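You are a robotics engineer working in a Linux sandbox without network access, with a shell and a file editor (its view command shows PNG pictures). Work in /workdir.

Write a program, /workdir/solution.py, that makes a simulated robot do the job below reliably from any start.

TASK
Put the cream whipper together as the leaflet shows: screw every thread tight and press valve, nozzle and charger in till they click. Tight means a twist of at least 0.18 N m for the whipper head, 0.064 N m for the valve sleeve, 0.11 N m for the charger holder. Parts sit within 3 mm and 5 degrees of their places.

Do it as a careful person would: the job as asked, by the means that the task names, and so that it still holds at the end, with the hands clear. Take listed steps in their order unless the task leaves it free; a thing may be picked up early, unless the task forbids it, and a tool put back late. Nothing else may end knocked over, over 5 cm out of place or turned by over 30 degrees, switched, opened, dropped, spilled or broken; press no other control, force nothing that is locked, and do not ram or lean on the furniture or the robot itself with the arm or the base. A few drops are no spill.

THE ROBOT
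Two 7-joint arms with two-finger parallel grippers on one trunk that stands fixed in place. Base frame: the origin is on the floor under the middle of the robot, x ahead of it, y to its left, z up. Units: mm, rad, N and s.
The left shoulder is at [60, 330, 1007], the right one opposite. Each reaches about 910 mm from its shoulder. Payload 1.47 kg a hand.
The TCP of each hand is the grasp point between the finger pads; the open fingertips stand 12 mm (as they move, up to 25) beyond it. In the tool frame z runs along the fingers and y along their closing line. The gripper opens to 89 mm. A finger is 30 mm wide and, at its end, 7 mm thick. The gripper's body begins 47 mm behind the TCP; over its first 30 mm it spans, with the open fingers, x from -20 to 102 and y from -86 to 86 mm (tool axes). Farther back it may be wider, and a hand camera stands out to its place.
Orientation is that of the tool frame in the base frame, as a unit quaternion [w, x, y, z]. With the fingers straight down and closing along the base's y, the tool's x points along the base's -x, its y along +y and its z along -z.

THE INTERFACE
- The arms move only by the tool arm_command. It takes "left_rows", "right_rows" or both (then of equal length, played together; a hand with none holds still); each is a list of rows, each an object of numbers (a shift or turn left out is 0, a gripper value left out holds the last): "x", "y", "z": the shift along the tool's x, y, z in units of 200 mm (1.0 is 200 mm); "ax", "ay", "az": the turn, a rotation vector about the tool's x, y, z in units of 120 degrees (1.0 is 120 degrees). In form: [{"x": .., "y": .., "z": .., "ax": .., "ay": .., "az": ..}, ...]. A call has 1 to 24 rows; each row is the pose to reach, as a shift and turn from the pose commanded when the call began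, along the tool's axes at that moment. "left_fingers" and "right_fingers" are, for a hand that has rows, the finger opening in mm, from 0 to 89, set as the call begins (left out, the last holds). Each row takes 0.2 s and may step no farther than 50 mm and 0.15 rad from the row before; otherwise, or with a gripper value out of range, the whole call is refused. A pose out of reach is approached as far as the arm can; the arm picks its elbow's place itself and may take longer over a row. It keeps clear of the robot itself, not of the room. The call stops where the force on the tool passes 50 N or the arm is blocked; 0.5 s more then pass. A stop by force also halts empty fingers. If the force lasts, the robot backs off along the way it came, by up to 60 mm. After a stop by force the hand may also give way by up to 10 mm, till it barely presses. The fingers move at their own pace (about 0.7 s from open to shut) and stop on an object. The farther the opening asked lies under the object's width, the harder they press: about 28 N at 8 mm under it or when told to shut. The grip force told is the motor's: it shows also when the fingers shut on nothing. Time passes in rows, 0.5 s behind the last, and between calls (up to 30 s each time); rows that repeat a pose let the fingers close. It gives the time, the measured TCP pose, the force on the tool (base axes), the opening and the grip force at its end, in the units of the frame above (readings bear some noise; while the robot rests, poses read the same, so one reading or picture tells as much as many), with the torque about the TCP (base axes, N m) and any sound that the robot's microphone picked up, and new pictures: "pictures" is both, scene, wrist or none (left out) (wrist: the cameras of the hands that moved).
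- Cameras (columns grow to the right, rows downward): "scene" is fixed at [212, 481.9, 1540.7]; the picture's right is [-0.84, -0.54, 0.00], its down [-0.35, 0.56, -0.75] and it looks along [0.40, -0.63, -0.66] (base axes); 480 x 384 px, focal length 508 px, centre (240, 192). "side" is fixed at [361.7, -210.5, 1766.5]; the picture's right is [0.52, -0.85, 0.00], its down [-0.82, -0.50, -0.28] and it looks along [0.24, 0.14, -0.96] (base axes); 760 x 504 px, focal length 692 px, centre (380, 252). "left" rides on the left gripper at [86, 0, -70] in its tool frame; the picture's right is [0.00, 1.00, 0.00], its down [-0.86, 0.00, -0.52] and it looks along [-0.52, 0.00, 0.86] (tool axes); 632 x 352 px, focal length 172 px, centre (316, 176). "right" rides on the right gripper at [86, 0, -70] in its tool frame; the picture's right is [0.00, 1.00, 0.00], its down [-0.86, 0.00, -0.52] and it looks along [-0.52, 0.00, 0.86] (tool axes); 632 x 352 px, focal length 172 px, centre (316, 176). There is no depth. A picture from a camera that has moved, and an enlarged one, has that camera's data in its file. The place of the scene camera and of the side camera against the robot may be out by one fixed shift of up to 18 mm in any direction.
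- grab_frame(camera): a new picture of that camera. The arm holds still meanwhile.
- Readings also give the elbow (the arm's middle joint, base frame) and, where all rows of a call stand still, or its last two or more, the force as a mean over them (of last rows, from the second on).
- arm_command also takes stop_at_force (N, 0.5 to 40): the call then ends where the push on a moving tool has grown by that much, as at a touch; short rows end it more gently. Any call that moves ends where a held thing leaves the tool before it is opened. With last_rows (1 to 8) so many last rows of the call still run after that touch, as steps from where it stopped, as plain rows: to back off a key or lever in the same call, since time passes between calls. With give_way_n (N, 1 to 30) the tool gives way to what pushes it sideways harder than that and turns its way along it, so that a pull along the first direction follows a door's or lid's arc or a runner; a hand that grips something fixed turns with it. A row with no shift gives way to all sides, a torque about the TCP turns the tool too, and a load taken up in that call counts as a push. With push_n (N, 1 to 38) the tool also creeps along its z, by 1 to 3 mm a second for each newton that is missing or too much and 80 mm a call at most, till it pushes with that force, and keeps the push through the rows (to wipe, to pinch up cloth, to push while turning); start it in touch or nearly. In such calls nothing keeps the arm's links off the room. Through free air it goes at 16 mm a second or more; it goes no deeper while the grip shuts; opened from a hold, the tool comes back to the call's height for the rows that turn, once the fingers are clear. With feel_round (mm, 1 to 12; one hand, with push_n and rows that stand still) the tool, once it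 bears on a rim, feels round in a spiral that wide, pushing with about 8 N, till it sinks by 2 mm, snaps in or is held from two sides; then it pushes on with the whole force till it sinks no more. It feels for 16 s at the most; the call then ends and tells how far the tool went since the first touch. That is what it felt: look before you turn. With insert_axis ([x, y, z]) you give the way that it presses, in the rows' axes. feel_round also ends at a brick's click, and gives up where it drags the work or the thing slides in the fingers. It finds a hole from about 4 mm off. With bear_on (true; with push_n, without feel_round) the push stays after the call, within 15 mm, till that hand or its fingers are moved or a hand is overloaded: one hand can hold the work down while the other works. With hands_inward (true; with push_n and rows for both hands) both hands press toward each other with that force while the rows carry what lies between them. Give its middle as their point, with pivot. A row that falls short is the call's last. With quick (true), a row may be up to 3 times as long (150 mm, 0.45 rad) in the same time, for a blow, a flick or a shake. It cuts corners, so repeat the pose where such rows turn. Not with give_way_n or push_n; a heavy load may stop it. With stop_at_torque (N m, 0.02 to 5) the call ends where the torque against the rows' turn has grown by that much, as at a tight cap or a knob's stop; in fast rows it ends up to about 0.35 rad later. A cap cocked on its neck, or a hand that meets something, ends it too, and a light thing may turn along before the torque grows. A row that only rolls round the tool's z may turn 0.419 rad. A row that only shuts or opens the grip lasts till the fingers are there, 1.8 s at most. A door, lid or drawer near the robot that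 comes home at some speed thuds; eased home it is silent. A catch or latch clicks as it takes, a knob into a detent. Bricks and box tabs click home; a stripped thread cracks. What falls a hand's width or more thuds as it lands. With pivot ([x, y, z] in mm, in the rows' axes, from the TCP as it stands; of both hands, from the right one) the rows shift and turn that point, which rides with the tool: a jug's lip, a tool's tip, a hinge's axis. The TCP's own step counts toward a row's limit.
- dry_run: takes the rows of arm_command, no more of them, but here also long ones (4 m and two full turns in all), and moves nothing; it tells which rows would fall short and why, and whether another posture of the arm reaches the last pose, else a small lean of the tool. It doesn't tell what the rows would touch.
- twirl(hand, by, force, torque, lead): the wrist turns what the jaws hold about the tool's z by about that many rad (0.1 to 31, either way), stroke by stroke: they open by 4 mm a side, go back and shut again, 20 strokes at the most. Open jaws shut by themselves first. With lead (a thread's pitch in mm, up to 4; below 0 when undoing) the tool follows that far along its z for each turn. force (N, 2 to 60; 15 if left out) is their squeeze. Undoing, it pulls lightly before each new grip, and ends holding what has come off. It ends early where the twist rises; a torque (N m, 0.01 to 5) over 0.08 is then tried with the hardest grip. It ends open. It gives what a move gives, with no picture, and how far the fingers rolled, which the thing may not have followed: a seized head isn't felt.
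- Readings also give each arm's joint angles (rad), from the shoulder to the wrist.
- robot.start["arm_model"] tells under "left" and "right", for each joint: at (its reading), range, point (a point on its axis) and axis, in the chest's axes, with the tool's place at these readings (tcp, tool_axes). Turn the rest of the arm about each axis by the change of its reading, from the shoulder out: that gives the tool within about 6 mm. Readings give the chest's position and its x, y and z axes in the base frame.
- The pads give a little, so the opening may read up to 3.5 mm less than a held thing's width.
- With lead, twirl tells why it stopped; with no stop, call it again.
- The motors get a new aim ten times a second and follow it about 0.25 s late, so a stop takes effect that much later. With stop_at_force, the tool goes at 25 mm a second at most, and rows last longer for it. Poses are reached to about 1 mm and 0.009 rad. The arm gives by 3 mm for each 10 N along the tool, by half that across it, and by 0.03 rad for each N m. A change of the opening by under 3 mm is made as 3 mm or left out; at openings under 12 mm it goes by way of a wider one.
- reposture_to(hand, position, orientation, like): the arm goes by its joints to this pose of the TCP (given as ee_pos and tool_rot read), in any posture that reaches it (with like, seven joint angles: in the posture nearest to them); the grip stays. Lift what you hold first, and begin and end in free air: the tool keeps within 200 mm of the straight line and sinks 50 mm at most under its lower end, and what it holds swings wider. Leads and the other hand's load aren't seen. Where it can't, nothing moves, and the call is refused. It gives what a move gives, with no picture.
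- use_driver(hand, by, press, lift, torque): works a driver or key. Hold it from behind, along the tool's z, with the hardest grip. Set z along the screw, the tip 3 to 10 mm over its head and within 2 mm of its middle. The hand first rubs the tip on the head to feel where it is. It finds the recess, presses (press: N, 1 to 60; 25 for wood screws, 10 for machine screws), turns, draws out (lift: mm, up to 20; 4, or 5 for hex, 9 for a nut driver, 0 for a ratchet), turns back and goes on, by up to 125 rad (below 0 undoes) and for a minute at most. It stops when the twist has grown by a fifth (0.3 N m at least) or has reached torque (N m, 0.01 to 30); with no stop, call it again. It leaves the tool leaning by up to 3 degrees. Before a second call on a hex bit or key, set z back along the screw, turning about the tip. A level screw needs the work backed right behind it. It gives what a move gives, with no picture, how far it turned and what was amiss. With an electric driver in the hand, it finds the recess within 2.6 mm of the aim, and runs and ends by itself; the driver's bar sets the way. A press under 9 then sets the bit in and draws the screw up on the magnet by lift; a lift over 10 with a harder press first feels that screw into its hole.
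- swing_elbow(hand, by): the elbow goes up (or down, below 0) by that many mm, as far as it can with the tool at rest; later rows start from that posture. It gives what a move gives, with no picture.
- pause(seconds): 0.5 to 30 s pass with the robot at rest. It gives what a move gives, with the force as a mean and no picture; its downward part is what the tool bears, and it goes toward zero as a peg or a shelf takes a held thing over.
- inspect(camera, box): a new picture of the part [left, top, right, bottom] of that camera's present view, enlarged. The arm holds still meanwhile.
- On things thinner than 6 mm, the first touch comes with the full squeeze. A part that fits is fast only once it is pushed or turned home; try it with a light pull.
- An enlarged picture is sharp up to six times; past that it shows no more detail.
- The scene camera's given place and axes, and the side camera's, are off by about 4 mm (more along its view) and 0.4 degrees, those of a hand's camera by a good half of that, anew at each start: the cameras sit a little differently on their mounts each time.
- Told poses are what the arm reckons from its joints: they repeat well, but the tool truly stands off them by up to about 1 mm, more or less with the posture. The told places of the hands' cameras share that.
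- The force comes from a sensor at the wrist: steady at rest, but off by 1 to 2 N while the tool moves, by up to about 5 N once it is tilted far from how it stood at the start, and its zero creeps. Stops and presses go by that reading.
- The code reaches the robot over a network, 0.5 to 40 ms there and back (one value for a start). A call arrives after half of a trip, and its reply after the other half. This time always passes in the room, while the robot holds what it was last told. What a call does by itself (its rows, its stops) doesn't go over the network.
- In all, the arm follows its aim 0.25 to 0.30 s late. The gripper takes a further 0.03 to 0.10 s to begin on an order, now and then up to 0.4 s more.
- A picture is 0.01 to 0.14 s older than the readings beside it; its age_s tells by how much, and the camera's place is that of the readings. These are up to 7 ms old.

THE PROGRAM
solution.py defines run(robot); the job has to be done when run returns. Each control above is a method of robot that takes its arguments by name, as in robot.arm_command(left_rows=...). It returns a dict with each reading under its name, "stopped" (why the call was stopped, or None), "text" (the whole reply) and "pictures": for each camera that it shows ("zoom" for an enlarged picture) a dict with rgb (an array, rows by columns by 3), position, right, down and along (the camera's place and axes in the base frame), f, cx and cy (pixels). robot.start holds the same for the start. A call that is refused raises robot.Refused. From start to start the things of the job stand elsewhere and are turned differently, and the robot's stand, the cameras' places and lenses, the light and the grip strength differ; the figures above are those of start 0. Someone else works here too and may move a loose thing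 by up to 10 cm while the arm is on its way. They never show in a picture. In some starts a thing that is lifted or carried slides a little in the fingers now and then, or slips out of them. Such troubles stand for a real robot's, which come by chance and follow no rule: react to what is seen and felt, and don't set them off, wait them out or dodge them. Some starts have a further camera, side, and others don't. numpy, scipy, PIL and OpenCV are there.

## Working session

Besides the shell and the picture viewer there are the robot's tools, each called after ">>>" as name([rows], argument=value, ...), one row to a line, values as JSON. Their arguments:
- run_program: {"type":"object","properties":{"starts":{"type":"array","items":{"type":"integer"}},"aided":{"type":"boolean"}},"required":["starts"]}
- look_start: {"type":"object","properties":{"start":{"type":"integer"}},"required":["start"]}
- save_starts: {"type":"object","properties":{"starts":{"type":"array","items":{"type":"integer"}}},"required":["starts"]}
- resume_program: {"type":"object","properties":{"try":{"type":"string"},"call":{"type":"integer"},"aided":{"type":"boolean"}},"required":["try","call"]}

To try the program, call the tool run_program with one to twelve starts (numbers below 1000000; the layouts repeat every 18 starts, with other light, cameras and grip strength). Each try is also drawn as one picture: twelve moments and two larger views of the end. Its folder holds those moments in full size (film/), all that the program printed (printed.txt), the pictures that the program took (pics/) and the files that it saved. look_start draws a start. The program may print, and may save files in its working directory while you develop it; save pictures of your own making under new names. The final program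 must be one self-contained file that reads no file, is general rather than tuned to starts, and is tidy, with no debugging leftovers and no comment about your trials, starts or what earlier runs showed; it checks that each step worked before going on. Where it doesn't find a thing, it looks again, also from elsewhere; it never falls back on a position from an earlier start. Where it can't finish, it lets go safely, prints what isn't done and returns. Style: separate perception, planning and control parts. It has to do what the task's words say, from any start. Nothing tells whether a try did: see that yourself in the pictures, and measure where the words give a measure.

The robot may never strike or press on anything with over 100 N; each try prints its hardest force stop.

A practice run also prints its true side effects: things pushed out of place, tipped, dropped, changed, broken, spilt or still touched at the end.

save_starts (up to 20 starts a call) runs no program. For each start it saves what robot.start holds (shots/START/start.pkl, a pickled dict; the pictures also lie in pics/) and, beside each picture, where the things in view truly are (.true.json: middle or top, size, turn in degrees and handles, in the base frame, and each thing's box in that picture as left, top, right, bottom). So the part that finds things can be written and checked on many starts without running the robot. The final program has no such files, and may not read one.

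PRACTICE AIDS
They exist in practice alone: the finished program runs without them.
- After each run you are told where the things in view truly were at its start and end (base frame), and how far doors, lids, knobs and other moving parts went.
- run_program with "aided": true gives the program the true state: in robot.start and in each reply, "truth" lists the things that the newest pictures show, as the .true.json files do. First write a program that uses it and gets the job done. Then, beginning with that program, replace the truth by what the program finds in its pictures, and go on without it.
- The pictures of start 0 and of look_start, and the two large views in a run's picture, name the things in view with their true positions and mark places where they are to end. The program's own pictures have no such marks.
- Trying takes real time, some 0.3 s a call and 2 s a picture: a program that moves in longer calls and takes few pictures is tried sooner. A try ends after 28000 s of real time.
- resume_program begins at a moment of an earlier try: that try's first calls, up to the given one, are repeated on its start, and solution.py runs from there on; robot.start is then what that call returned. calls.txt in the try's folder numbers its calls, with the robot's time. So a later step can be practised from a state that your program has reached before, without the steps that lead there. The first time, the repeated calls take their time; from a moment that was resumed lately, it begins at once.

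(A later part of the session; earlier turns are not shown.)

View /workdir/runs/066_start406/film.png

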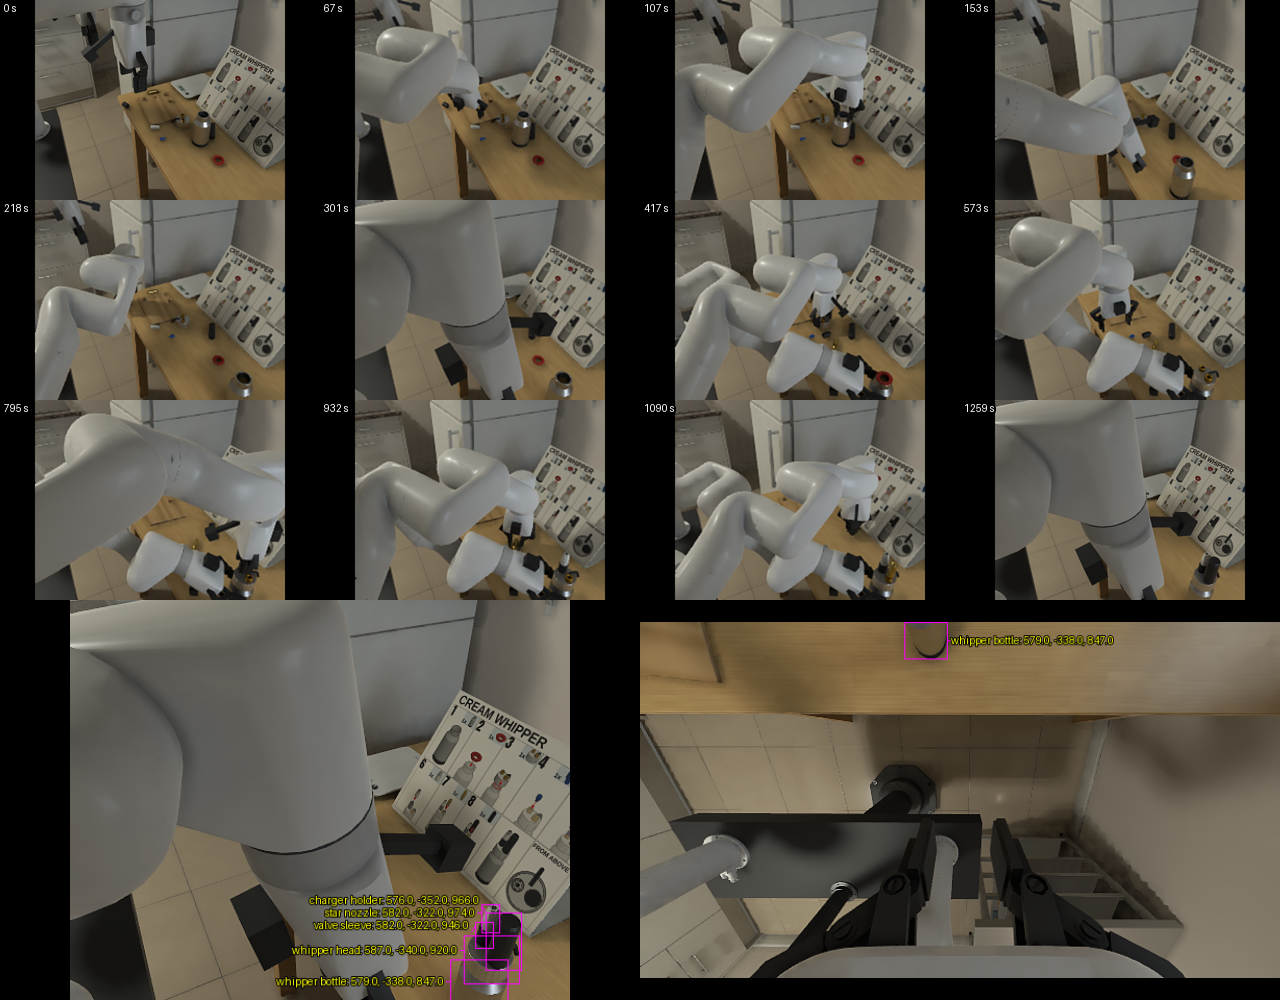

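```bash
cd /workdir && ls runs/066_start406 runs/066_start406/film
cat fin.py; grep -c "thud" runs/066_start*/calls.txt
```

```text
runs/066_start406:
calls.txt
film
film.png
pics
printed.txt
solution.py

runs/066_start406/film:
00_0s.png
01_67s.png
02_107s.png
03_153s.png
04_218s.png
05_301s.png
06_417s.png
07_573s.png
08_795s.png
09_932s.png
10_1090s.png
11_1259s.png
"""last seen truth of each run: python fin.py RUN"""
import sys,glob
from dev import *
for d in sorted(glob.glob(f'/workdir/runs/{int(sys.argv[1]):03d}_start*'),key=lambda d:int(d.split('start')[-1])):
    R=pk(d+'/dev.pkl'); T=R['views'][-1]['truth']
    print(d.split('_')[-1],' '.join('%s z%d t%d'%(k[:3],T[k]['centre'][2],T[k]['tilt']) for k in('bottle','seal','head','valve','sleeve','nozzle','charger','holder') if k in T))
runs/066_start400/calls.txt:0
runs/066_start401/calls.txt:0
runs/066_start402/calls.txt:0
runs/066_start403/calls.txt:0
runs/066_start404/calls.txt:0
runs/066_start405/calls.txt:0
runs/066_start406/calls.txt:0
runs/066_start407/calls.txt:0
runs/066_start408/calls.txt:0
runs/066_start409/calls.txt:0
runs/066_start410/calls.txt:0
runs/066_start411/calls.txt:0
```

>>> run_program(starts=[412,413,414,415,416,417,418,419,420,421,422,423])

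```text
start 412: the program ran to its end; ended at 1060 s after 625 calls; force stops 0; side effects: none; picture: runs/067_start412/film.png
truly, at the start (base frame, mm): whipper bottle middle [710.0, -231.0, 847.0], turned -81.0 degrees; red seal middle [552.0, 184.0, 785.0], turned -18.0 degrees; whipper head middle [597.0, -152.0, 800.0], turned -4.0 degrees; blue valve middle [582.0, 10.0, 797.0], turned 81.0 degrees; valve sleeve middle [652.0, -39.0, 801.0], turned -2.0 degrees; star nozzle middle [509.0, 20.0, 788.0], turned -177.0 degrees; cream charger middle [614.0, 168.0, 789.0], turned 79.0 degrees; charger holder middle [513.0, -26.0, 793.0], turned 155.0 degrees; whipper parts board middle [662.0, 12.0, 794.0], turned -90.0 degrees
truly, at the end (base frame, mm): whipper bottle middle [626.0, -292.0, 847.0], turned -117.0 degrees; red seal middle [627.0, -292.0, 913.0], turned -36.0 degrees; whipper head middle [635.0, -292.0, 920.0], turned -91.0 degrees; blue valve middle [626.0, -276.0, 941.0], turned -102.0 degrees; valve sleeve middle [626.0, -276.0, 946.0], turned -105.0 degrees; star nozzle middle [626.0, -276.0, 974.0], turned -68.0 degrees; cream charger middle [626.0, -307.0, 964.0], turned -80.0 degrees; charger holder middle [626.0, -307.0, 966.0], turned 168.0 degrees
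truly, parts that move: kitchen scale tare button slides from 0 (shut) to 2 (open) mm: -0 at the start, -0 to -0 on the way, -0 at the end; blender speed dial turns from 0 (shut) to 135 (open) degrees: 0 at the start, 0 to 0 on the way, 0 at the end
The seal is fitted.
The head is fitted.
The valve is fitted.
The sleeve is fitted.
The nozzle is fitted.
The charger is fitted.
Setback: stopped in row 19 (right hand): the held thing left the tool.
The holder is fitted.
The nozzle is fitted.
The whipper is together.

start 413: the program ran to its end; ended at 1168 s after 693 calls; force stops 0; side effects: none; picture: runs/067_start413/film.png
truly, at the start (base frame, mm): whipper bottle middle [646.0, -125.0, 847.0], turned -110.0 degrees; red seal middle [504.0, -60.0, 785.0], turned 132.0 degrees; whipper head middle [657.0, 260.0, 800.0], turned 28.0 degrees; blue valve middle [497.0, 254.0, 787.0], turned 69.0 degrees; valve sleeve middle [717.0, 5.0, 791.0], turned -164.0 degrees; star nozzle middle [571.0, -46.0, 788.0], turned 53.0 degrees; cream charger middle [558.0, -120.0, 789.0], turned -145.0 degrees; charger holder middle [502.0, 71.0, 799.0], turned 147.0 degrees; whipper parts board middle [608.0, 107.0, 794.0], turned -86.0 degrees
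truly, at the end (base frame, mm): whipper bottle middle [573.0, -280.0, 847.0], turned -116.0 degrees; red seal middle [574.0, -280.0, 913.0], turned 169.0 degrees; whipper head middle [582.0, -282.0, 920.0], turned -102.0 degrees; blue valve middle [577.0, -264.0, 941.0], turned -134.0 degrees; valve sleeve middle [577.0, -264.0, 946.0], turned -150.0 degrees; star nozzle middle [577.0, -264.0, 974.0], turned -79.0 degrees; cream charger middle [570.0, -295.0, 964.0], turned -102.0 degrees; charger holder middle [570.0, -294.0, 966.0], turned -87.0 degrees
truly, parts that move: kitchen scale tare button slides from 0 (shut) to 2 (open) mm: -0 at the start, -0 to -0 on the way, -0 at the end; blender speed dial turns from 0 (shut) to 135 (open) degrees: 0 at the start, 0 to 0 on the way, 0 at the end; pulse button slides from 0 (shut) to 3 (open) mm: -0 at the start, -0 to -0 on the way, -0 at the end
Setback: the sleeve has moved.
Setback: stopped in row 2 (right hand): the held thing left the tool.
The seal is fitted.
The head is fitted.
The valve is fitted.
The sleeve is fitted.
The nozzle is fitted.
The charger is fitted.
The holder is fitted.
The nozzle is fitted.
The whipper is together.

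start 414: the program ran to its end; ended at 987 s after 605 calls; force stops 0; side effects: none; picture: runs/067_start414/film.png
truly, at the start (base frame, mm): whipper bottle middle [659.0, -172.0, 847.0], turned -69.0 degrees; red seal middle [489.0, -59.0, 785.0], turned 77.0 degrees; whipper head middle [666.0, -51.0, 802.0], turned -10.0 degrees; blue valve middle [707.0, 148.0, 787.0], turned 72.0 degrees; valve sleeve middle [546.0, -48.0, 791.0], turned -157.0 degrees; star nozzle middle [686.0, 213.0, 788.0], turned 165.0 degrees; cream charger middle [561.0, 47.0, 799.0], turned 178.0 degrees; charger holder middle [647.0, 53.0, 804.0], turned -111.0 degrees; whipper parts board middle [595.0, 75.0, 794.0], turned -90.0 degrees
truly, at the end (base frame, mm): whipper bottle middle [580.0, -333.0, 847.0], turned -109.0 degrees; red seal middle [581.0, -334.0, 913.0], turned 41.0 degrees; whipper head middle [589.0, -334.0, 920.0], turned -96.0 degrees; blue valve middle [582.0, -317.0, 941.0], turned -83.0 degrees; valve sleeve middle [582.0, -317.0, 946.0], turned -112.0 degrees; star nozzle middle [582.0, -317.0, 974.0], turned -116.0 degrees; cream charger middle [579.0, -348.0, 964.0], turned -107.0 degrees; charger holder middle [579.0, -348.0, 966.0], turned -73.0 degrees
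truly, parts that move: kitchen scale tare button slides from 0 (shut) to 2 (open) mm: -0 at the start, -0 to -0 on the way, -0 at the end; blender speed dial turns from 0 (shut) to 135 (open) degrees: 0 at the start, 0 to 0 on the way, 0 at the end; pulse button slides from 0 (shut) to 3 (open) mm: -0 at the start, -0 to -0 on the way, -0 at the end
The seal is fitted.
The head is fitted.
The valve is fitted.
The sleeve is fitted.
The nozzle is fitted.
The charger is fitted.
The holder is fitted.
The nozzle is fitted.
The whipper is together.

start 415: the program ran to its end; ended at 1053 s after 627 calls; force stops 0; side effects: none; picture: runs/067_start415/film.png
truly, at the start (base frame, mm): whipper bottle middle [708.0, -292.0, 847.0], turned -96.0 degrees; red seal middle [531.0, -135.0, 785.0], turned -108.0 degrees; whipper head middle [686.0, -177.0, 800.0], turned 105.0 degrees; blue valve middle [600.0, -190.0, 787.0], turned 87.0 degrees; valve sleeve middle [693.0, 129.0, 791.0], turned 126.0 degrees; star nozzle middle [609.0, 109.0, 788.0], turned 143.0 degrees; cream charger middle [542.0, 27.0, 789.0], turned 171.0 degrees; charger holder middle [726.0, 74.0, 803.0], turned 98.0 degrees; whipper parts board middle [648.0, -33.0, 794.0], turned -91.0 degrees
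truly, at the end (base frame, mm): whipper bottle middle [629.0, -291.0, 847.0], turned -92.0 degrees; red seal middle [628.0, -291.0, 913.0], turned 178.0 degrees; whipper head middle [638.0, -292.0, 920.0], turned -93.0 degrees; blue valve middle [630.0, -275.0, 941.0], turned -36.0 degrees; valve sleeve middle [630.0, -275.0, 946.0], turned -115.0 degrees; star nozzle middle [629.0, -275.0, 974.0], turned -114.0 degrees; cream charger middle [628.0, -306.0, 964.0], turned -127.0 degrees; charger holder middle [628.0, -306.0, 966.0], turned -73.0 degrees
truly, parts that move: kitchen scale tare button slides from 0 (shut) to 2 (open) mm: -0 at the start, -0 to -0 on the way, -0 at the end; blender speed dial turns from 0 (shut) to 135 (open) degrees: 0 at the start, 0 to 0 on the way, 0 at the end
Setback: stopped in row 1 (right hand): the held thing left the tool.
Setback: the valve has moved.
The seal is fitted.
The head is fitted.
The valve is fitted.
The sleeve is fitted.
The nozzle is fitted.
The charger is fitted.
The holder is fitted.
The nozzle is fitted.
The whipper is together.

start 416: the program ran to its end; ended at 1112 s after 663 calls; force stops 0; side effects: none; picture: runs/067_start416/film.png
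truly, at the start (base frame, mm): whipper bottle middle [611.0, -212.0, 847.0], turned -86.0 degrees; red seal middle [491.0, -156.0, 785.0], turned 5.0 degrees; whipper head middle [612.0, -6.0, 810.0], turned 124.0 degrees; blue valve middle [466.0, 182.0, 787.0], turned 81.0 degrees; valve sleeve middle [671.0, -85.0, 791.0], turned 152.0 degrees; star nozzle middle [465.0, 89.0, 798.0], turned -19.0 degrees; cream charger middle [553.0, 183.0, 789.0], turned -9.0 degrees; charger holder middle [660.0, 106.0, 793.0], turned -13.0 degrees; whipper parts board middle [545.0, 25.0, 794.0], turned -90.0 degrees
truly, at the end (base frame, mm): whipper bottle middle [529.0, -367.0, 847.0], turned -85.0 degrees; red seal middle [529.0, -368.0, 913.0], turned 26.0 degrees; whipper head middle [537.0, -368.0, 920.0], turned -96.0 degrees; blue valve middle [530.0, -352.0, 941.0], turned -108.0 degrees; valve sleeve middle [530.0, -352.0, 946.0], turned -110.0 degrees; star nozzle middle [530.0, -352.0, 974.0], turned -120.0 degrees; cream charger middle [527.0, -382.0, 963.0], turned -61.0 degrees; charger holder middle [527.0, -382.0, 966.0], turned 30.0 degrees; freezer door middle [618.0, 608.0, 1265.0], turned to 0.0 degrees (shut 0.0, open 112.0)
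truly, parts that move: freezer door turns from 0 (shut) to 112 (open) degrees: 0 at the start, 0 to 0 on the way, 0 at the end; kitchen scale tare button slides from 0 (shut) to 2 (open) mm: -0 at the start, -0 to -0 on the way, -0 at the end; blender speed dial turns from 0 (shut) to 135 (open) degrees: 0 at the start, 0 to 0 on the way, 0 at the end; pulse button slides from 0 (shut) to 3 (open) mm: -0 at the start, -0 to -0 on the way, -0 at the end
The seal is fitted.
The head is fitted.
The valve is fitted.
The sleeve is fitted.
The nozzle is fitted.
Setback: the charger has slipped out of the fingers.
Setback: stopped in row 2 (right hand): the held thing left the tool.
The charger is fitted.
The holder is fitted.
The nozzle is fitted.
The whipper is together.

start 417: the program ran to its end; ended at 1019 s after 634 calls; force stops 0; side effects: none; picture: runs/067_start417/film.png
truly, at the start (base frame, mm): whipper bottle middle [711.0, -235.0, 847.0], turned -111.0 degrees; red seal middle [662.0, -58.0, 795.0], turned 132.0 degrees; whipper head middle [664.0, -138.0, 800.0], turned 89.0 degrees; blue valve middle [511.0, 136.0, 787.0], turned 127.0 degrees; valve sleeve middle [618.0, 160.0, 791.0], turned -20.0 degrees; star nozzle middle [531.0, 66.0, 788.0], turned -8.0 degrees; cream charger middle [671.0, 179.0, 789.0], turned -131.0 degrees; charger holder middle [556.0, -113.0, 794.0], turned -127.0 degrees; whipper parts board middle [645.0, 27.0, 794.0], turned -89.0 degrees
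truly, at the end (base frame, mm): whipper bottle middle [629.0, -290.0, 847.0], turned -115.0 degrees; red seal middle [630.0, -290.0, 913.0], turned 143.0 degrees; whipper head middle [638.0, -290.0, 920.0], turned -88.0 degrees; blue valve middle [628.0, -274.0, 941.0], turned 132.0 degrees; valve sleeve middle [628.0, -274.0, 946.0], turned -169.0 degrees; star nozzle middle [628.0, -274.0, 974.0], turned 71.0 degrees; cream charger middle [630.0, -305.0, 963.0], turned -75.0 degrees; charger holder middle [630.0, -304.0, 966.0], turned -100.0 degrees
truly, parts that move: kitchen scale tare button slides from 0 (shut) to 2 (open) mm: -0 at the start, -0 to -0 on the way, -0 at the end; blender speed dial turns from 0 (shut) to 135 (open) degrees: 0 at the start, 0 to 0 on the way, 0 at the end
The seal is fitted.
The head is fitted.
Setback: the valve has moved.
The valve is fitted.
The sleeve is fitted.
The nozzle is fitted.
The charger is fitted.
The holder is fitted.
The nozzle is fitted.
The whipper is together.

start 418: the program ran to its end; ended at 861 s after 532 calls; force stops 0; side effects: none; picture: runs/067_start418/film.png
truly, at the start (base frame, mm): whipper bottle middle [620.0, -285.0, 847.0], turned -76.0 degrees; red seal middle [636.0, -163.0, 785.0], turned 90.0 degrees; whipper head middle [479.0, -123.0, 807.0], turned -8.0 degrees; blue valve middle [704.0, -163.0, 787.0], turned 74.0 degrees; valve sleeve middle [580.0, 22.0, 801.0], turned -10.0 degrees; star nozzle middle [510.0, 118.0, 788.0], turned 118.0 degrees; cream charger middle [541.0, -10.0, 799.0], turned 0.0 degrees; charger holder middle [487.0, -225.0, 794.0], turned -142.0 degrees
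truly, at the end (base frame, mm): whipper bottle middle [536.0, -369.0, 847.0], turned -118.0 degrees; red seal middle [536.0, -369.0, 913.0], turned 73.0 degrees; whipper head middle [544.0, -370.0, 920.0], turned -97.0 degrees; blue valve middle [538.0, -353.0, 941.0], turned -84.0 degrees; valve sleeve middle [538.0, -353.0, 946.0], turned -95.0 degrees; star nozzle middle [538.0, -353.0, 974.0], turned 19.0 degrees; cream charger middle [534.0, -384.0, 964.0], turned -106.0 degrees; charger holder middle [534.0, -384.0, 966.0], turned -35.0 degrees; freezer door middle [668.0, 558.0, 1265.0], turned to 0.0 degrees (shut 0.0, open 112.0)
truly, parts that move: freezer door turns from 0 (shut) to 112 (open) degrees: 0 at the start, 0 to 0 on the way, 0 at the end; kitchen scale tare button slides from 0 (shut) to 2 (open) mm: -0 at the start, -0 to -0 on the way, -0 at the end; blender speed dial turns from 0 (shut) to 135 (open) degrees: 0 at the start, 0 to 0 on the way, 0 at the end
The seal is fitted.
The head is fitted.
The valve is fitted.
The sleeve is fitted.
The nozzle is fitted.
The charger is fitted.
The holder is fitted.
The nozzle is fitted.
The whipper is together.

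start 419: the program ran to its end; ended at 1026 s after 642 calls; force stops 0; side effects: none; picture: runs/067_start419/film.png
truly, at the start (base frame, mm): whipper bottle middle [597.0, -176.0, 847.0], turned -92.0 degrees; red seal middle [518.0, -201.0, 785.0], turned -20.0 degrees; whipper head middle [630.0, 11.0, 810.0], turned -134.0 degrees; blue valve middle [631.0, 234.0, 787.0], turned 110.0 degrees; valve sleeve middle [523.0, -108.0, 791.0], turned -73.0 degrees; star nozzle middle [444.0, 79.0, 788.0], turned -178.0 degrees; cream charger middle [674.0, -72.0, 789.0], turned 147.0 degrees; charger holder middle [570.0, 236.0, 794.0], turned 71.0 degrees; whipper parts board middle [545.0, 75.0, 794.0], turned -90.0 degrees
truly, at the end (base frame, mm): whipper bottle middle [529.0, -364.0, 847.0], turned -97.0 degrees; red seal middle [530.0, -364.0, 913.0], turned -12.0 degrees; whipper head middle [537.0, -366.0, 920.0], turned -102.0 degrees; blue valve middle [532.0, -348.0, 941.0], turned -87.0 degrees; valve sleeve middle [532.0, -348.0, 946.0], turned -102.0 degrees; star nozzle middle [532.0, -349.0, 974.0], turned 55.0 degrees; cream charger middle [525.0, -379.0, 964.0], turned -114.0 degrees; charger holder middle [526.0, -378.0, 966.0], turned 123.0 degrees
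truly, parts that move: kitchen scale tare button slides from 0 (shut) to 2 (open) mm: -0 at the start, -0 to -0 on the way, -0 at the end; blender speed dial turns from 0 (shut) to 135 (open) degrees: 0 at the start, 0 to 0 on the way, 0 at the end; pulse button slides from 0 (shut) to 3 (open) mm: -0 at the start, -0 to -0 on the way, -0 at the end
Setback: stopped in row 1 (right hand): the held thing left the tool.
Setback: the fingers met something on their way to the nozzle.
The seal is fitted.
The head is fitted.
Setback: stopped in row 14 (right hand): the held thing left the tool.
The valve is fitted.
The sleeve is fitted.
Setback: stopped in row 11 (right hand): the held thing left the tool.
The nozzle is fitted.
The charger is fitted.
The holder is fitted.
The nozzle is fitted.
The whipper is together.

start 420: the program ran to its end; ended at 1164 s after 690 calls; force stops 0; side effects: none; picture: runs/067_start420/film.png
truly, at the start (base frame, mm): whipper bottle middle [670.0, -125.0, 847.0], turned -111.0 degrees; red seal middle [560.0, -31.0, 785.0], turned 66.0 degrees; whipper head middle [528.0, 120.0, 804.0], turned 134.0 degrees; blue valve middle [750.0, 128.0, 787.0], turned -7.0 degrees; valve sleeve middle [688.0, -23.0, 791.0], turned -22.0 degrees; star nozzle middle [576.0, 259.0, 788.0], turned 96.0 degrees; cream charger middle [700.0, 267.0, 789.0], turned 145.0 degrees; charger holder middle [646.0, 157.0, 803.0], turned -113.0 degrees
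truly, at the end (base frame, mm): whipper bottle middle [627.0, -292.0, 847.0], turned -115.0 degrees; red seal middle [627.0, -291.0, 913.0], turned 76.0 degrees; whipper head middle [635.0, -294.0, 920.0], turned -103.0 degrees; blue valve middle [630.0, -276.0, 941.0], turned 20.0 degrees; valve sleeve middle [630.0, -276.0, 946.0], turned -100.0 degrees; star nozzle middle [630.0, -276.0, 974.0], turned -84.0 degrees; cream charger middle [623.0, -306.0, 964.0], turned 19.0 degrees; charger holder middle [624.0, -306.0, 966.0], turned -89.0 degrees
truly, parts that move: kitchen scale tare button slides from 0 (shut) to 2 (open) mm: -0 at the start, -0 to -0 on the way, -0 at the end; blender speed dial turns from 0 (shut) to 135 (open) degrees: 0 at the start, 0 to 0 on the way, 0 at the end
The seal is fitted.
The head is fitted.
The valve is fitted.
The sleeve is fitted.
The nozzle is fitted.
The charger is fitted.
The holder is fitted.
The nozzle is fitted.
The whipper is together.

start 421: the program ran to its end; ended at 1041 s after 621 calls; force stops 0; side effects: none; picture: runs/067_start421/film.png
truly, at the start (base frame, mm): whipper bottle middle [625.0, -49.0, 847.0], turned -75.0 degrees; red seal middle [621.0, 66.0, 793.0], turned -4.0 degrees; whipper head middle [509.0, -66.0, 800.0], turned 162.0 degrees; blue valve middle [738.0, 184.0, 787.0], turned -56.0 degrees; valve sleeve middle [461.0, 224.0, 791.0], turned 8.0 degrees; star nozzle middle [491.0, 189.0, 788.0], turned -150.0 degrees; cream charger middle [546.0, 268.0, 799.0], turned -105.0 degrees; charger holder middle [702.0, 276.0, 793.0], turned -15.0 degrees; whipper parts board middle [595.0, 175.0, 794.0], turned -90.0 degrees; kitchen scale tare button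 middle [754.0, 215.0, 799.0], slid to -0.0 (shut 0.0, open 2.0)
truly, at the end (base frame, mm): whipper bottle middle [578.0, -336.0, 847.0], turned -75.0 degrees; red seal middle [578.0, -336.0, 913.0], turned -61.0 degrees; whipper head middle [587.0, -337.0, 920.0], turned -96.0 degrees; blue valve middle [580.0, -320.0, 941.0], turned 118.0 degrees; valve sleeve middle [580.0, -320.0, 946.0], turned 72.0 degrees; star nozzle middle [580.0, -320.0, 974.0], turned -69.0 degrees; cream charger middle [576.0, -351.0, 964.0], turned -83.0 degrees; charger holder middle [576.0, -350.0, 966.0], turned -59.0 degrees
truly, parts that move: kitchen scale tare button slides from 0 (shut) to 2 (open) mm: -0 at the start, -0 to -0 on the way, -0 at the end; blender speed dial turns from 0 (shut) to 135 (open) degrees: 0 at the start, 0 to 0 on the way, 0 at the end; pulse button slides from 0 (shut) to 3 (open) mm: -0 at the start, -0 to -0 on the way, -0 at the end
The seal is fitted.
The head is fitted.
The valve is fitted.
The sleeve is fitted.
The nozzle is fitted.
The charger is fitted.
The holder is fitted.
The nozzle is fitted.
The whipper is together.

start 422: the program ran to its end; ended at 1137 s after 660 calls; force stops 0; side effects: none; picture: runs/067_start422/film.png
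truly, at the start (base frame, mm): whipper bottle middle [657.0, -213.0, 847.0], turned -80.0 degrees; red seal middle [575.0, 6.0, 791.0], turned 95.0 degrees; whipper head middle [742.0, -81.0, 806.0], turned 175.0 degrees; blue valve middle [661.0, 90.0, 797.0], turned 51.0 degrees; valve sleeve middle [742.0, -169.0, 791.0], turned -178.0 degrees; star nozzle middle [553.0, 181.0, 788.0], turned 74.0 degrees; cream charger middle [581.0, -121.0, 789.0], turned -98.0 degrees; charger holder middle [677.0, 172.0, 794.0], turned 178.0 degrees; whipper parts board middle [671.0, 26.0, 794.0], turned -95.0 degrees
truly, at the end (base frame, mm): whipper bottle middle [627.0, -292.0, 847.0], turned -81.0 degrees; red seal middle [627.0, -291.0, 913.0], turned 14.0 degrees; whipper head middle [636.0, -291.0, 920.0], turned -85.0 degrees; blue valve middle [626.0, -276.0, 941.0], turned -68.0 degrees; valve sleeve middle [626.0, -276.0, 946.0], turned -71.0 degrees; star nozzle middle [626.0, -276.0, 974.0], turned -60.0 degrees; cream charger middle [628.0, -307.0, 964.0], turned -16.0 degrees; charger holder middle [628.0, -306.0, 966.0], turned -101.0 degrees
truly, parts that move: kitchen scale tare button slides from 0 (shut) to 2 (open) mm: -0 at the start, -0 to -0 on the way, -0 at the end; blender speed dial turns from 0 (shut) to 135 (open) degrees: 0 at the start, 0 to 0 on the way, 0 at the end; pulse button slides from 0 (shut) to 3 (open) mm: -0 at the start, -0 to -0 on the way, -0 at the end
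Setback: the fingers met something on their way to the valve.
The seal is fitted.
Setback: stopped in row 5 (right hand): the held thing left the tool.
The head is fitted.
The valve is fitted.
The sleeve is fitted.
The nozzle is fitted.
Setback: stopped in row 18 (right hand): the held thing left the tool.
The charger is fitted.
The holder is fitted.
The nozzle is fitted.
The whipper is together.

start 423: the program ran to its end; ended at 1289 s after 1492 calls; force stops 0; side effects: whip bottle on the floor; picture: runs/067_start423/film.png
truly, at the start (base frame, mm): whipper bottle middle [665.0, -282.0, 847.0], turned -79.0 degrees; red seal middle [561.0, 106.0, 785.0], turned 144.0 degrees; whipper head middle [562.0, -231.0, 800.0], turned 82.0 degrees; blue valve middle [707.0, 126.0, 787.0], turned 140.0 degrees; valve sleeve middle [585.0, -4.0, 801.0], turned -42.0 degrees; star nozzle middle [641.0, 133.0, 788.0], turned 148.0 degrees; cream charger middle [734.0, -263.0, 789.0], turned 151.0 degrees; charger holder middle [577.0, -70.0, 803.0], turned 92.0 degrees; whipper parts board middle [625.0, -54.0, 794.0], turned -94.0 degrees
truly, at the end (base frame, mm): whipper bottle middle [752.0, -183.0, 31.0], turned 180.0 degrees; red seal middle [696.0, -220.0, 785.0], turned 47.0 degrees; whipper head middle [626.0, -291.0, 800.0], turned -158.0 degrees; blue valve middle [638.0, -19.0, 797.0], turned 180.0 degrees; valve sleeve middle [597.0, -339.0, 791.0], turned 90.0 degrees; star nozzle middle [678.0, -318.0, 788.0], turned -45.0 degrees; cream charger middle [734.0, -263.0, 789.0], turned 151.0 degrees; charger holder middle [678.0, -379.0, 793.0], turned 90.0 degrees
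truly, parts that move: kitchen scale tare button slides from 0 (shut) to 2 (open) mm: -0 at the start, -0 to -0 on the way, -0 at the end; blender speed dial turns from 0 (shut) to 135 (open) degrees: 0 at the start, 0 to 0 on the way, 0 at the end
Setback: the bottle has moved.
Setback: the bottle has moved.
Setback: the bottle has moved.
Setback: the bottle is not where it was.
Setback: not found: bottle.
Setback: not found: bottle.
Setback: not found: bottle.
Setback: not found: bottle.
Setback: not found: bottle.
Setback: not found: bottle.
Setback: not found: bottle.
Setback: not found: bottle.
Setback: not found: bottle.
Setback: not found: bottle.
Setback: not found: bottle.
Setback: not found: bottle.
Setback: not found: bottle.
Setback: not found: bottle.
Setback: not found: bottle.
Setback: not found: bottle.
Setback: not found: bottle.
Not fitted: seal, head, valve, sleeve, nozzle, charger, holder.
```

View /workdir/runs/067_start423/film.png

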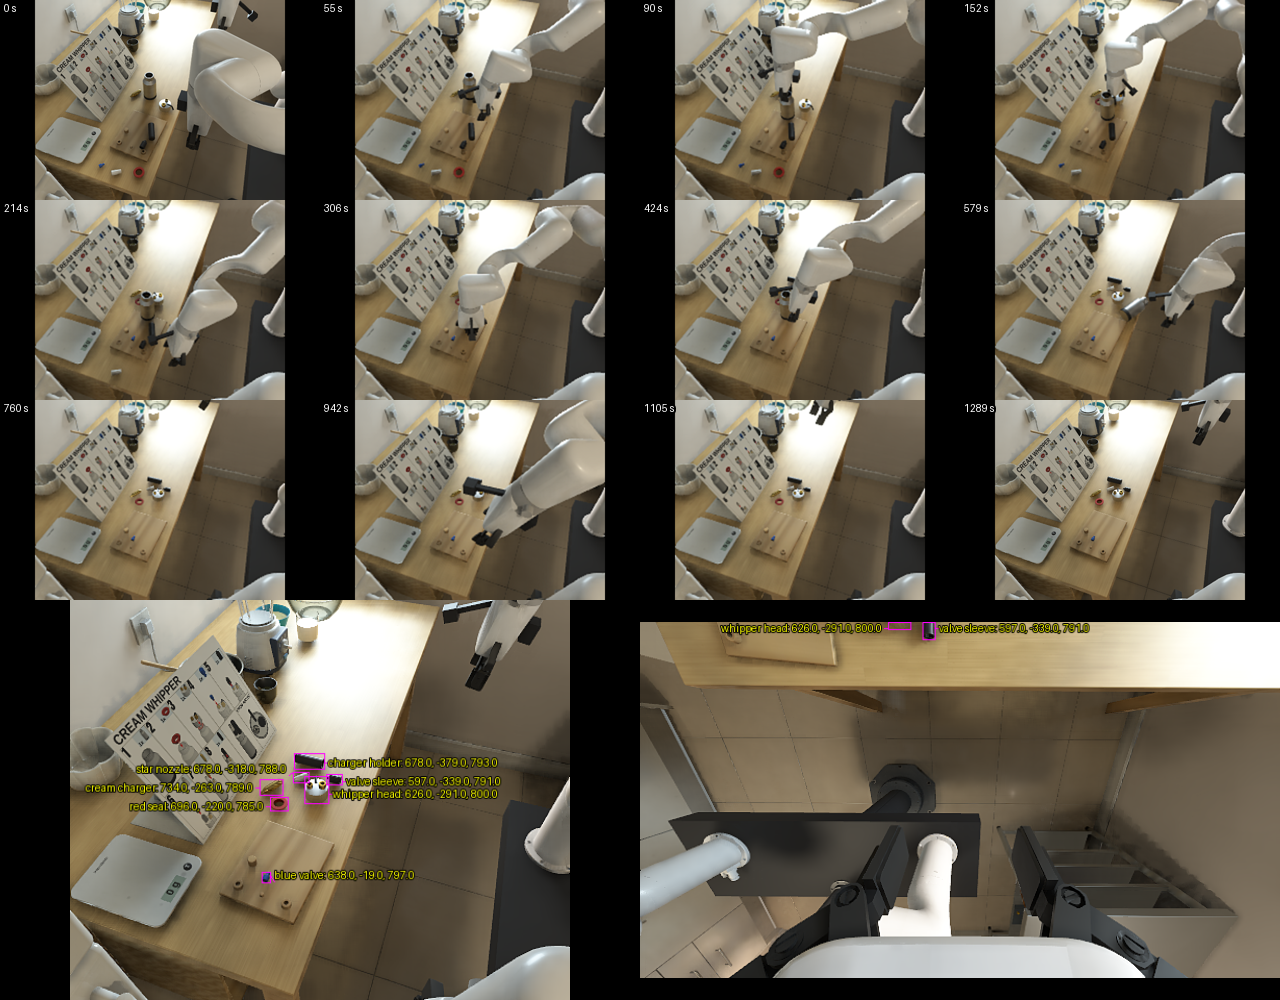

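```bash
cd /workdir
head -c 1500 runs/067_start423/calls.txt; echo; ls runs/067_start423/pics | wc -l; ls runs/067_start423/pics | head -5; cmp solution.py solution_v4.py && echo same
```

```text
1 3.5 s reposture_to
2 6.5 s reposture_to
3 6.5 s inspect
4 6.5 s inspect
5 6.6 s inspect
6 7.4 s reposture_to
7 7.4 s inspect
8 7.4 s inspect
9 7.4 s inspect
10 7.4 s inspect
11 7.4 s inspect
12 7.5 s inspect
13 7.5 s inspect
14 7.5 s inspect
15 7.5 s inspect
16 7.5 s inspect
17 9.4 s reposture_to
18 9.4 s inspect
19 9.5 s inspect
20 9.5 s inspect
21 9.5 s inspect
22 9.5 s inspect
23 9.5 s inspect
24 9.5 s inspect
25 9.6 s inspect
26 9.6 s inspect
27 9.6 s inspect
28 29.5 s arm_command
29 29.5 s inspect
30 36.7 s arm_command
31 36.7 s inspect
32 40.1 s arm_command
33 40.1 s inspect
34 42.4 s arm_command
35 44.3 s reposture_to
36 44.3 s inspect
37 49.6 s arm_command
38 49.6 s inspect
39 51.4 s arm_command
40 51.4 s inspect
41 53.4 s arm_command
42 53.4 s inspect
43 55.0 s arm_command
44 55.0 s inspect
45 57.0 s arm_command
46 57.1 s inspect
47 58.8 s arm_command
48 58.8 s inspect
49 60.9 s arm_command
50 60.9 s inspect
51 63.3 s arm_command
52 63.3 s inspect
53 65.7 s arm_command
54 65.7 s inspect
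55 68.0 s arm_command
56 68.0 s inspect
57 72.7 s arm_command
58 72.7 s inspect
59 74.4 s arm_command
60 74.4 s inspect
61 77.4 s arm_command
62 79.5 s arm_command
63 79.5 s inspect
64 81.4 s arm_command
65 84.6 s arm_command
66 85.5 s arm_command
67 86.5 s arm_command
68 90.4 s arm_command
69 91.9 s arm_command
70 92.9 s arm_command
71 94.2 s arm_command
72 97.8 s arm_command
73 97.8 s inspect
74 99.3 s arm_command
75 99.3 s inspect
76 101.4 s arm_command
77 101.4 s inspect
78 102.
1944
000_left.json
000_left.png
000_right.json
000_right.png
000_scene.json
same
```

```bash
cd /workdir && ls runs/067_start423/film && awk '$2>=430 && $2<=600' runs/067_start423/calls.txt | awk '{printf "%s:%s:%s ", $1,$2,substr($4,1,4)}'; echo; cat src/h_cell.py | sed -n 1,175p
```

```text
00_0s.png
01_55s.png
02_90s.png
03_152s.png
04_214s.png
05_306s.png
06_424s.png
07_579s.png
08_760s.png
09_942s.png
10_1105s.png
11_1289s.png
272:432.0:arm_ 273:432.0:insp 274:433.7:arm_ 275:434.7:arm_ 276:437.7:arm_ 277:437.7:insp 278:438.9:arm_ 279:442.0:arm_ 280:443.3:arm_ 281:444.3:arm_ 282:445.2:arm_ 283:446.6:arm_ 284:447.6:arm_ 285:448.9:arm_ 286:450.8:arm_ 287:450.8:insp 288:453.2:arm_ 289:453.2:insp 290:456.9:arm_ 291:460.6:repo 292:461.9:arm_ 293:463.5:arm_ 294:463.5:insp 295:466.1:arm_ 296:468.3:repo 297:469.0:repo 298:469.8:arm_ 299:470.5:arm_ 300:472.0:arm_ 301:473.4:arm_ 302:477.0:repo 303:480.3:arm_ 304:480.3:insp 305:481.8:arm_ 306:483.1:repo 307:483.1:insp 308:486.1:arm_ 309:486.1:insp 310:487.7:arm_ 311:487.7:insp 312:489.7:arm_ 313:489.7:insp 314:490.8:arm_ 315:493.9:arm_ 316:495.1:arm_ 317:496.0:arm_ 318:496.9:arm_ 319:498.5:arm_ 320:499.4:arm_ 321:500.7:arm_ 322:503.3:arm_ 323:503.3:insp 324:505.6:arm_ 325:505.7:insp 326:507.9:arm_ 327:507.9:insp 328:510.2:arm_ 329:512.2:repo 330:512.2:insp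 331:514.8:arm_ 332:514.8:insp 333:516.5:arm_ 334:517.6:repo 335:517.6:insp 336:519.1:arm_ 337:522.1:arm_ 338:523.6:swin 339:526.6:arm_ 340:528.1:swin 341:533.6:repo 342:536.7:arm_ 343:536.7:insp 344:537.7:arm_ 345:540.8:arm_ 346:542.0:arm_ 347:542.9:arm_ 348:548.5:arm_ 349:549.9:arm_ 350:551.1:arm_ 351:552.0:arm_ 352:553.4:arm_ 353:558.6:arm_ 354:559.5:swin 355:561.3:repo 356:561.3:insp 357:562.9:arm_ 358:562.9:insp 359:564.7:arm_ 360:564.7:insp 361:566.7:arm_ 362:566.7:insp 363:569.0:arm_ 364:569.0:insp 365:570.8:arm_ 366:571.9:repo 367:572.0:insp 368:574.1:arm_ 369:574.1:insp 370:575.9:arm_ 371:577.0:repo 372:577.0:insp 373:578.5:arm_ 374:579.4:arm_ 375:582.8:arm_ 376:584.4:swin 377:587.5:arm_ 378:588.5:repo 379:591.7:arm_ 380:591.7:insp 381:592.7:arm_ 382:595.9:arm_ 383:597.3:arm_ 384:598.4:arm_ 
from g_arm import *
# ---8<---
# ============================================================================ control: the two arms and what they know

PARKS = {'left': Pose([330.0, 330.0, 1120.0], tool_axes(0.0, 0.2)),
         'right': Pose([330.0, -400.0, 1120.0], tool_axes(0.0, 0.2))}
LOOKOUTS = {'left': [Pose([440.0, 130.0, 1155.0], tool_axes(0.0, 0.45)), Pose([480.0, 30.0, 1130.0], tool_axes(0.0, 0.7))],
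            'right': [Pose([x, y, z], tool_axes(bearing, lean)) for x, y, z, bearing, lean in
                      ((455, -180, 1155, 0.0, 0.55), (455, 120, 1155, 0.0, 0.55),
                       (580, -400, 1155, 0.6, 0.4), (500, -560, 1155, 0.0, 0.45), (580, -30, 1130, 0.0, 0.15))]}
RIGHTMOST = -760.0


class Cell:
    """The two arms and what is known of the table before them."""

    def __init__(self, robot):
        readings = dict(robot.start)
        self.left, self.right = Arm(robot, 'left', readings), Arm(robot, 'right', readings)
        self.room = self.board = self.site = None
        self.poses = {}
        self.fitted = [BOTTLE]
        self.steadying, self.setbacks = False, 0
        self.calibrated, self.examined, self.fast = set(), set(), set()
        self.failed_grasps = {part: [] for part in PARTS}
        self.used_places = {part: [] for part in PARTS}
        self.empty_places = {part: [] for part in PARTS}
        self.attempts, self.doubts, self.poor_holds = (dict.fromkeys(PARTS, 0) for _ in range(3))

    def other(self, arm):
        return self.left if arm is self.right else self.right

    def note(self, part, pose):
        """Record where a part is; what is fitted to the bottle goes with it."""
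        self.poses[part] = pose
        if part is BOTTLE:
            self.poses.update({member: pose * SEATS[member].place for member in self.fitted})

    def forget(self, part):
        """Give up a part's place as mistaken, so that the next search looks elsewhere first."""
        self.empty_places[part].append(self.poses.pop(part)(part.middle))
        self.examined.discard(part)

    def doubt(self, part):
        """Have a part looked at again; the third time its place is given up."""
        self.examined.discard(part)
        self.doubts[part] += 1
        if self.doubts[part] % 3 == 0:
            self.forget(part)

    def doubt_neighbours(self, part):
        """Have the parts looked at again that may have been pushed into the way of the fingers."""
        middle = self.poses[part](part.middle)
        self.examined -= {other for other, pose in self.things(part) if other.distance(pose.local(middle)) < 150.0}

    def seat(self, part):
        return self.poses[BOTTLE] * SEATS[part].place

    def is_on_seat(self, part, pose):
        """Whether a part in some pose stands on its seat, fast or not."""
        held = self.seat(part).inverse() * pose
        off_centre, upright = (10.0, 0.8) if part is SEAL else (5.5, 0.94)
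        highest = max(SEATS[part].entry - 2.0, 9.0)
        return np.hypot(*held.p[:2]) < off_centre and held.z[2] > upright and -7.0 < held.p[2] < highest

    def loose(self):
        return [part for part in PARTS if part not in self.fitted]

    def may_lie(self, part, points):
        """Which points are on the table and not where a close look has just missed a part."""
        apart = [np.linalg.norm((points - place)[..., :2], axis=-1) > 30.0 for place in self.empty_places[part]]
        return np.all([self.room.may_hold(points)] + apart, axis=0)

    def ground_gap(self, part, pose):
        """How far a part in some pose would be from resting on the table or the board."""
        return float(clearance(pose(part.skin), 0.0, [(self.room.table, Pose([0, 0, 0])), (BOARD, self.board)]))

    def things(self, *without):
        return [(part, pose) for part, pose in self.poses.items() if part not in without]

    def obstacles(self, *without):
        return [(BOARD, self.board)] + self.things(*without)

    def planner(self, arm, *without):
        """A planner among the known things and the other arm, which is taken as parked unless it steadies the bottle."""
        other = self.other(arm)
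        park = PARKS[other.side]
        body = other.body() if self.steadying else arm_body(other.kinematics, other.kinematics.inverse(park), park, 89.0)
        return Planner(arm.kinematics, self.room, self.obstacles(*without) + body)

    def travel(self, arm, goal):
        """Take a hand to a pose with the other arm out of its way; an empty hand ends with the elbow up."""
        if not self.steadying:
            self.park(self.other(arm))
        self.take_route(arm, goal)
        if not arm.load and not self.straighten(arm):
            self.park(arm)
            self.take_route(arm, goal)
            self.straighten(arm)

    def take_route(self, arm, goal):
        arm.missed_goals.append(goal)
        legs = self.planner(arm).route(arm.aim, arm.joints, goal, arm.opening, arm.load)
        if legs is None:
            raise Setback('there is no free way for the hand')
        poses, step = [], 45.0 if not arm.load else 8.0 if arm.load.part is BOTTLE else 25.0
        for leg in legs:
            poses += Planner.leg(*leg, step)
            poses.append(poses[-1])
        arm.expect_free(arm.play(poses[:-1]))
        if np.linalg.norm(arm.pose.p - goal.p) > 6.0 or np.linalg.norm(turn_vector(arm.pose.R.T @ goal.R)) > 0.08:
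            raise Setback('the hand fell short of its goal')
        arm.missed_goals.pop()

    def straighten(self, arm):
        """Rows let the posture drift: bring the elbow back if the hand has room to sway. False if it is far gone."""
        if abs(arm.joints[2]) > 0.8:
            arm.call('swing_elbow', hand=arm.side, by=300.0)
        joints = arm.kinematics.inverse(arm.aim)
        drift = 0.0 if joints is None else np.abs(joints - arm.joints).max()
        if 0.3 < drift < 1.4:
            sway = [arm.kinematics.forward(arm.joints + share * (joints - arm.joints)) for share in (0.25, 0.5, 0.75)]
            if self.planner(arm).gap(sway, arm.opening).min() > 14.0:
                with contextlib.suppress(Setback):
                    arm.reposture(arm.aim)
        return drift < 1.4

    def park(self, arm):
        park = PARKS[arm.side]
        if np.linalg.norm(arm.aim.p - park.p) > 10.0:
            if self.room:
                self.take_route(arm, park)
                self.straighten(arm)
            arm.reposture(park)

    def unsteady(self):
        """Take the left hand off the bottle and park it, once the right hand is out of its way."""
        if self.steadying:
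            with contextlib.suppress(Setback):
                self.park(self.right)
            self.left.grip(85.0)
            for pose in hold_path(self.site.hold)[-2::-1]:
                if pose.p[2] > self.left.aim.p[2]:
                    self.left.go(pose)
            self.left.reposture(PARKS['left'])
            self.steadying = False


# ============================================================================ control: looking

def calibrate(cell, arm):
    for pose in LOOKOUTS[arm.side]:
        if arm not in cell.calibrated:
            look_out(cell, arm, pose)
            if arm.calibrate():
                cell.calibrated.add(arm)
    if arm not in cell.calibrated:
        raise Setback(f'the {arm.side} camera does not show its fingers')


def look_out(cell, arm, pose):
    if cell.room:
        cell.travel(arm, pose)
    else:
        cell.park(cell.other(arm))
    arm.reposture(pose)


def survey(cell):
    """Look over the whole table, from more and more sides, until every part is found."""
    cell.unsteady()
    calibrate(cell, cell.right)
    views = []
    for pose in LOOKOUTS['right']:
        look_out(cell, cell.right, pose)
```

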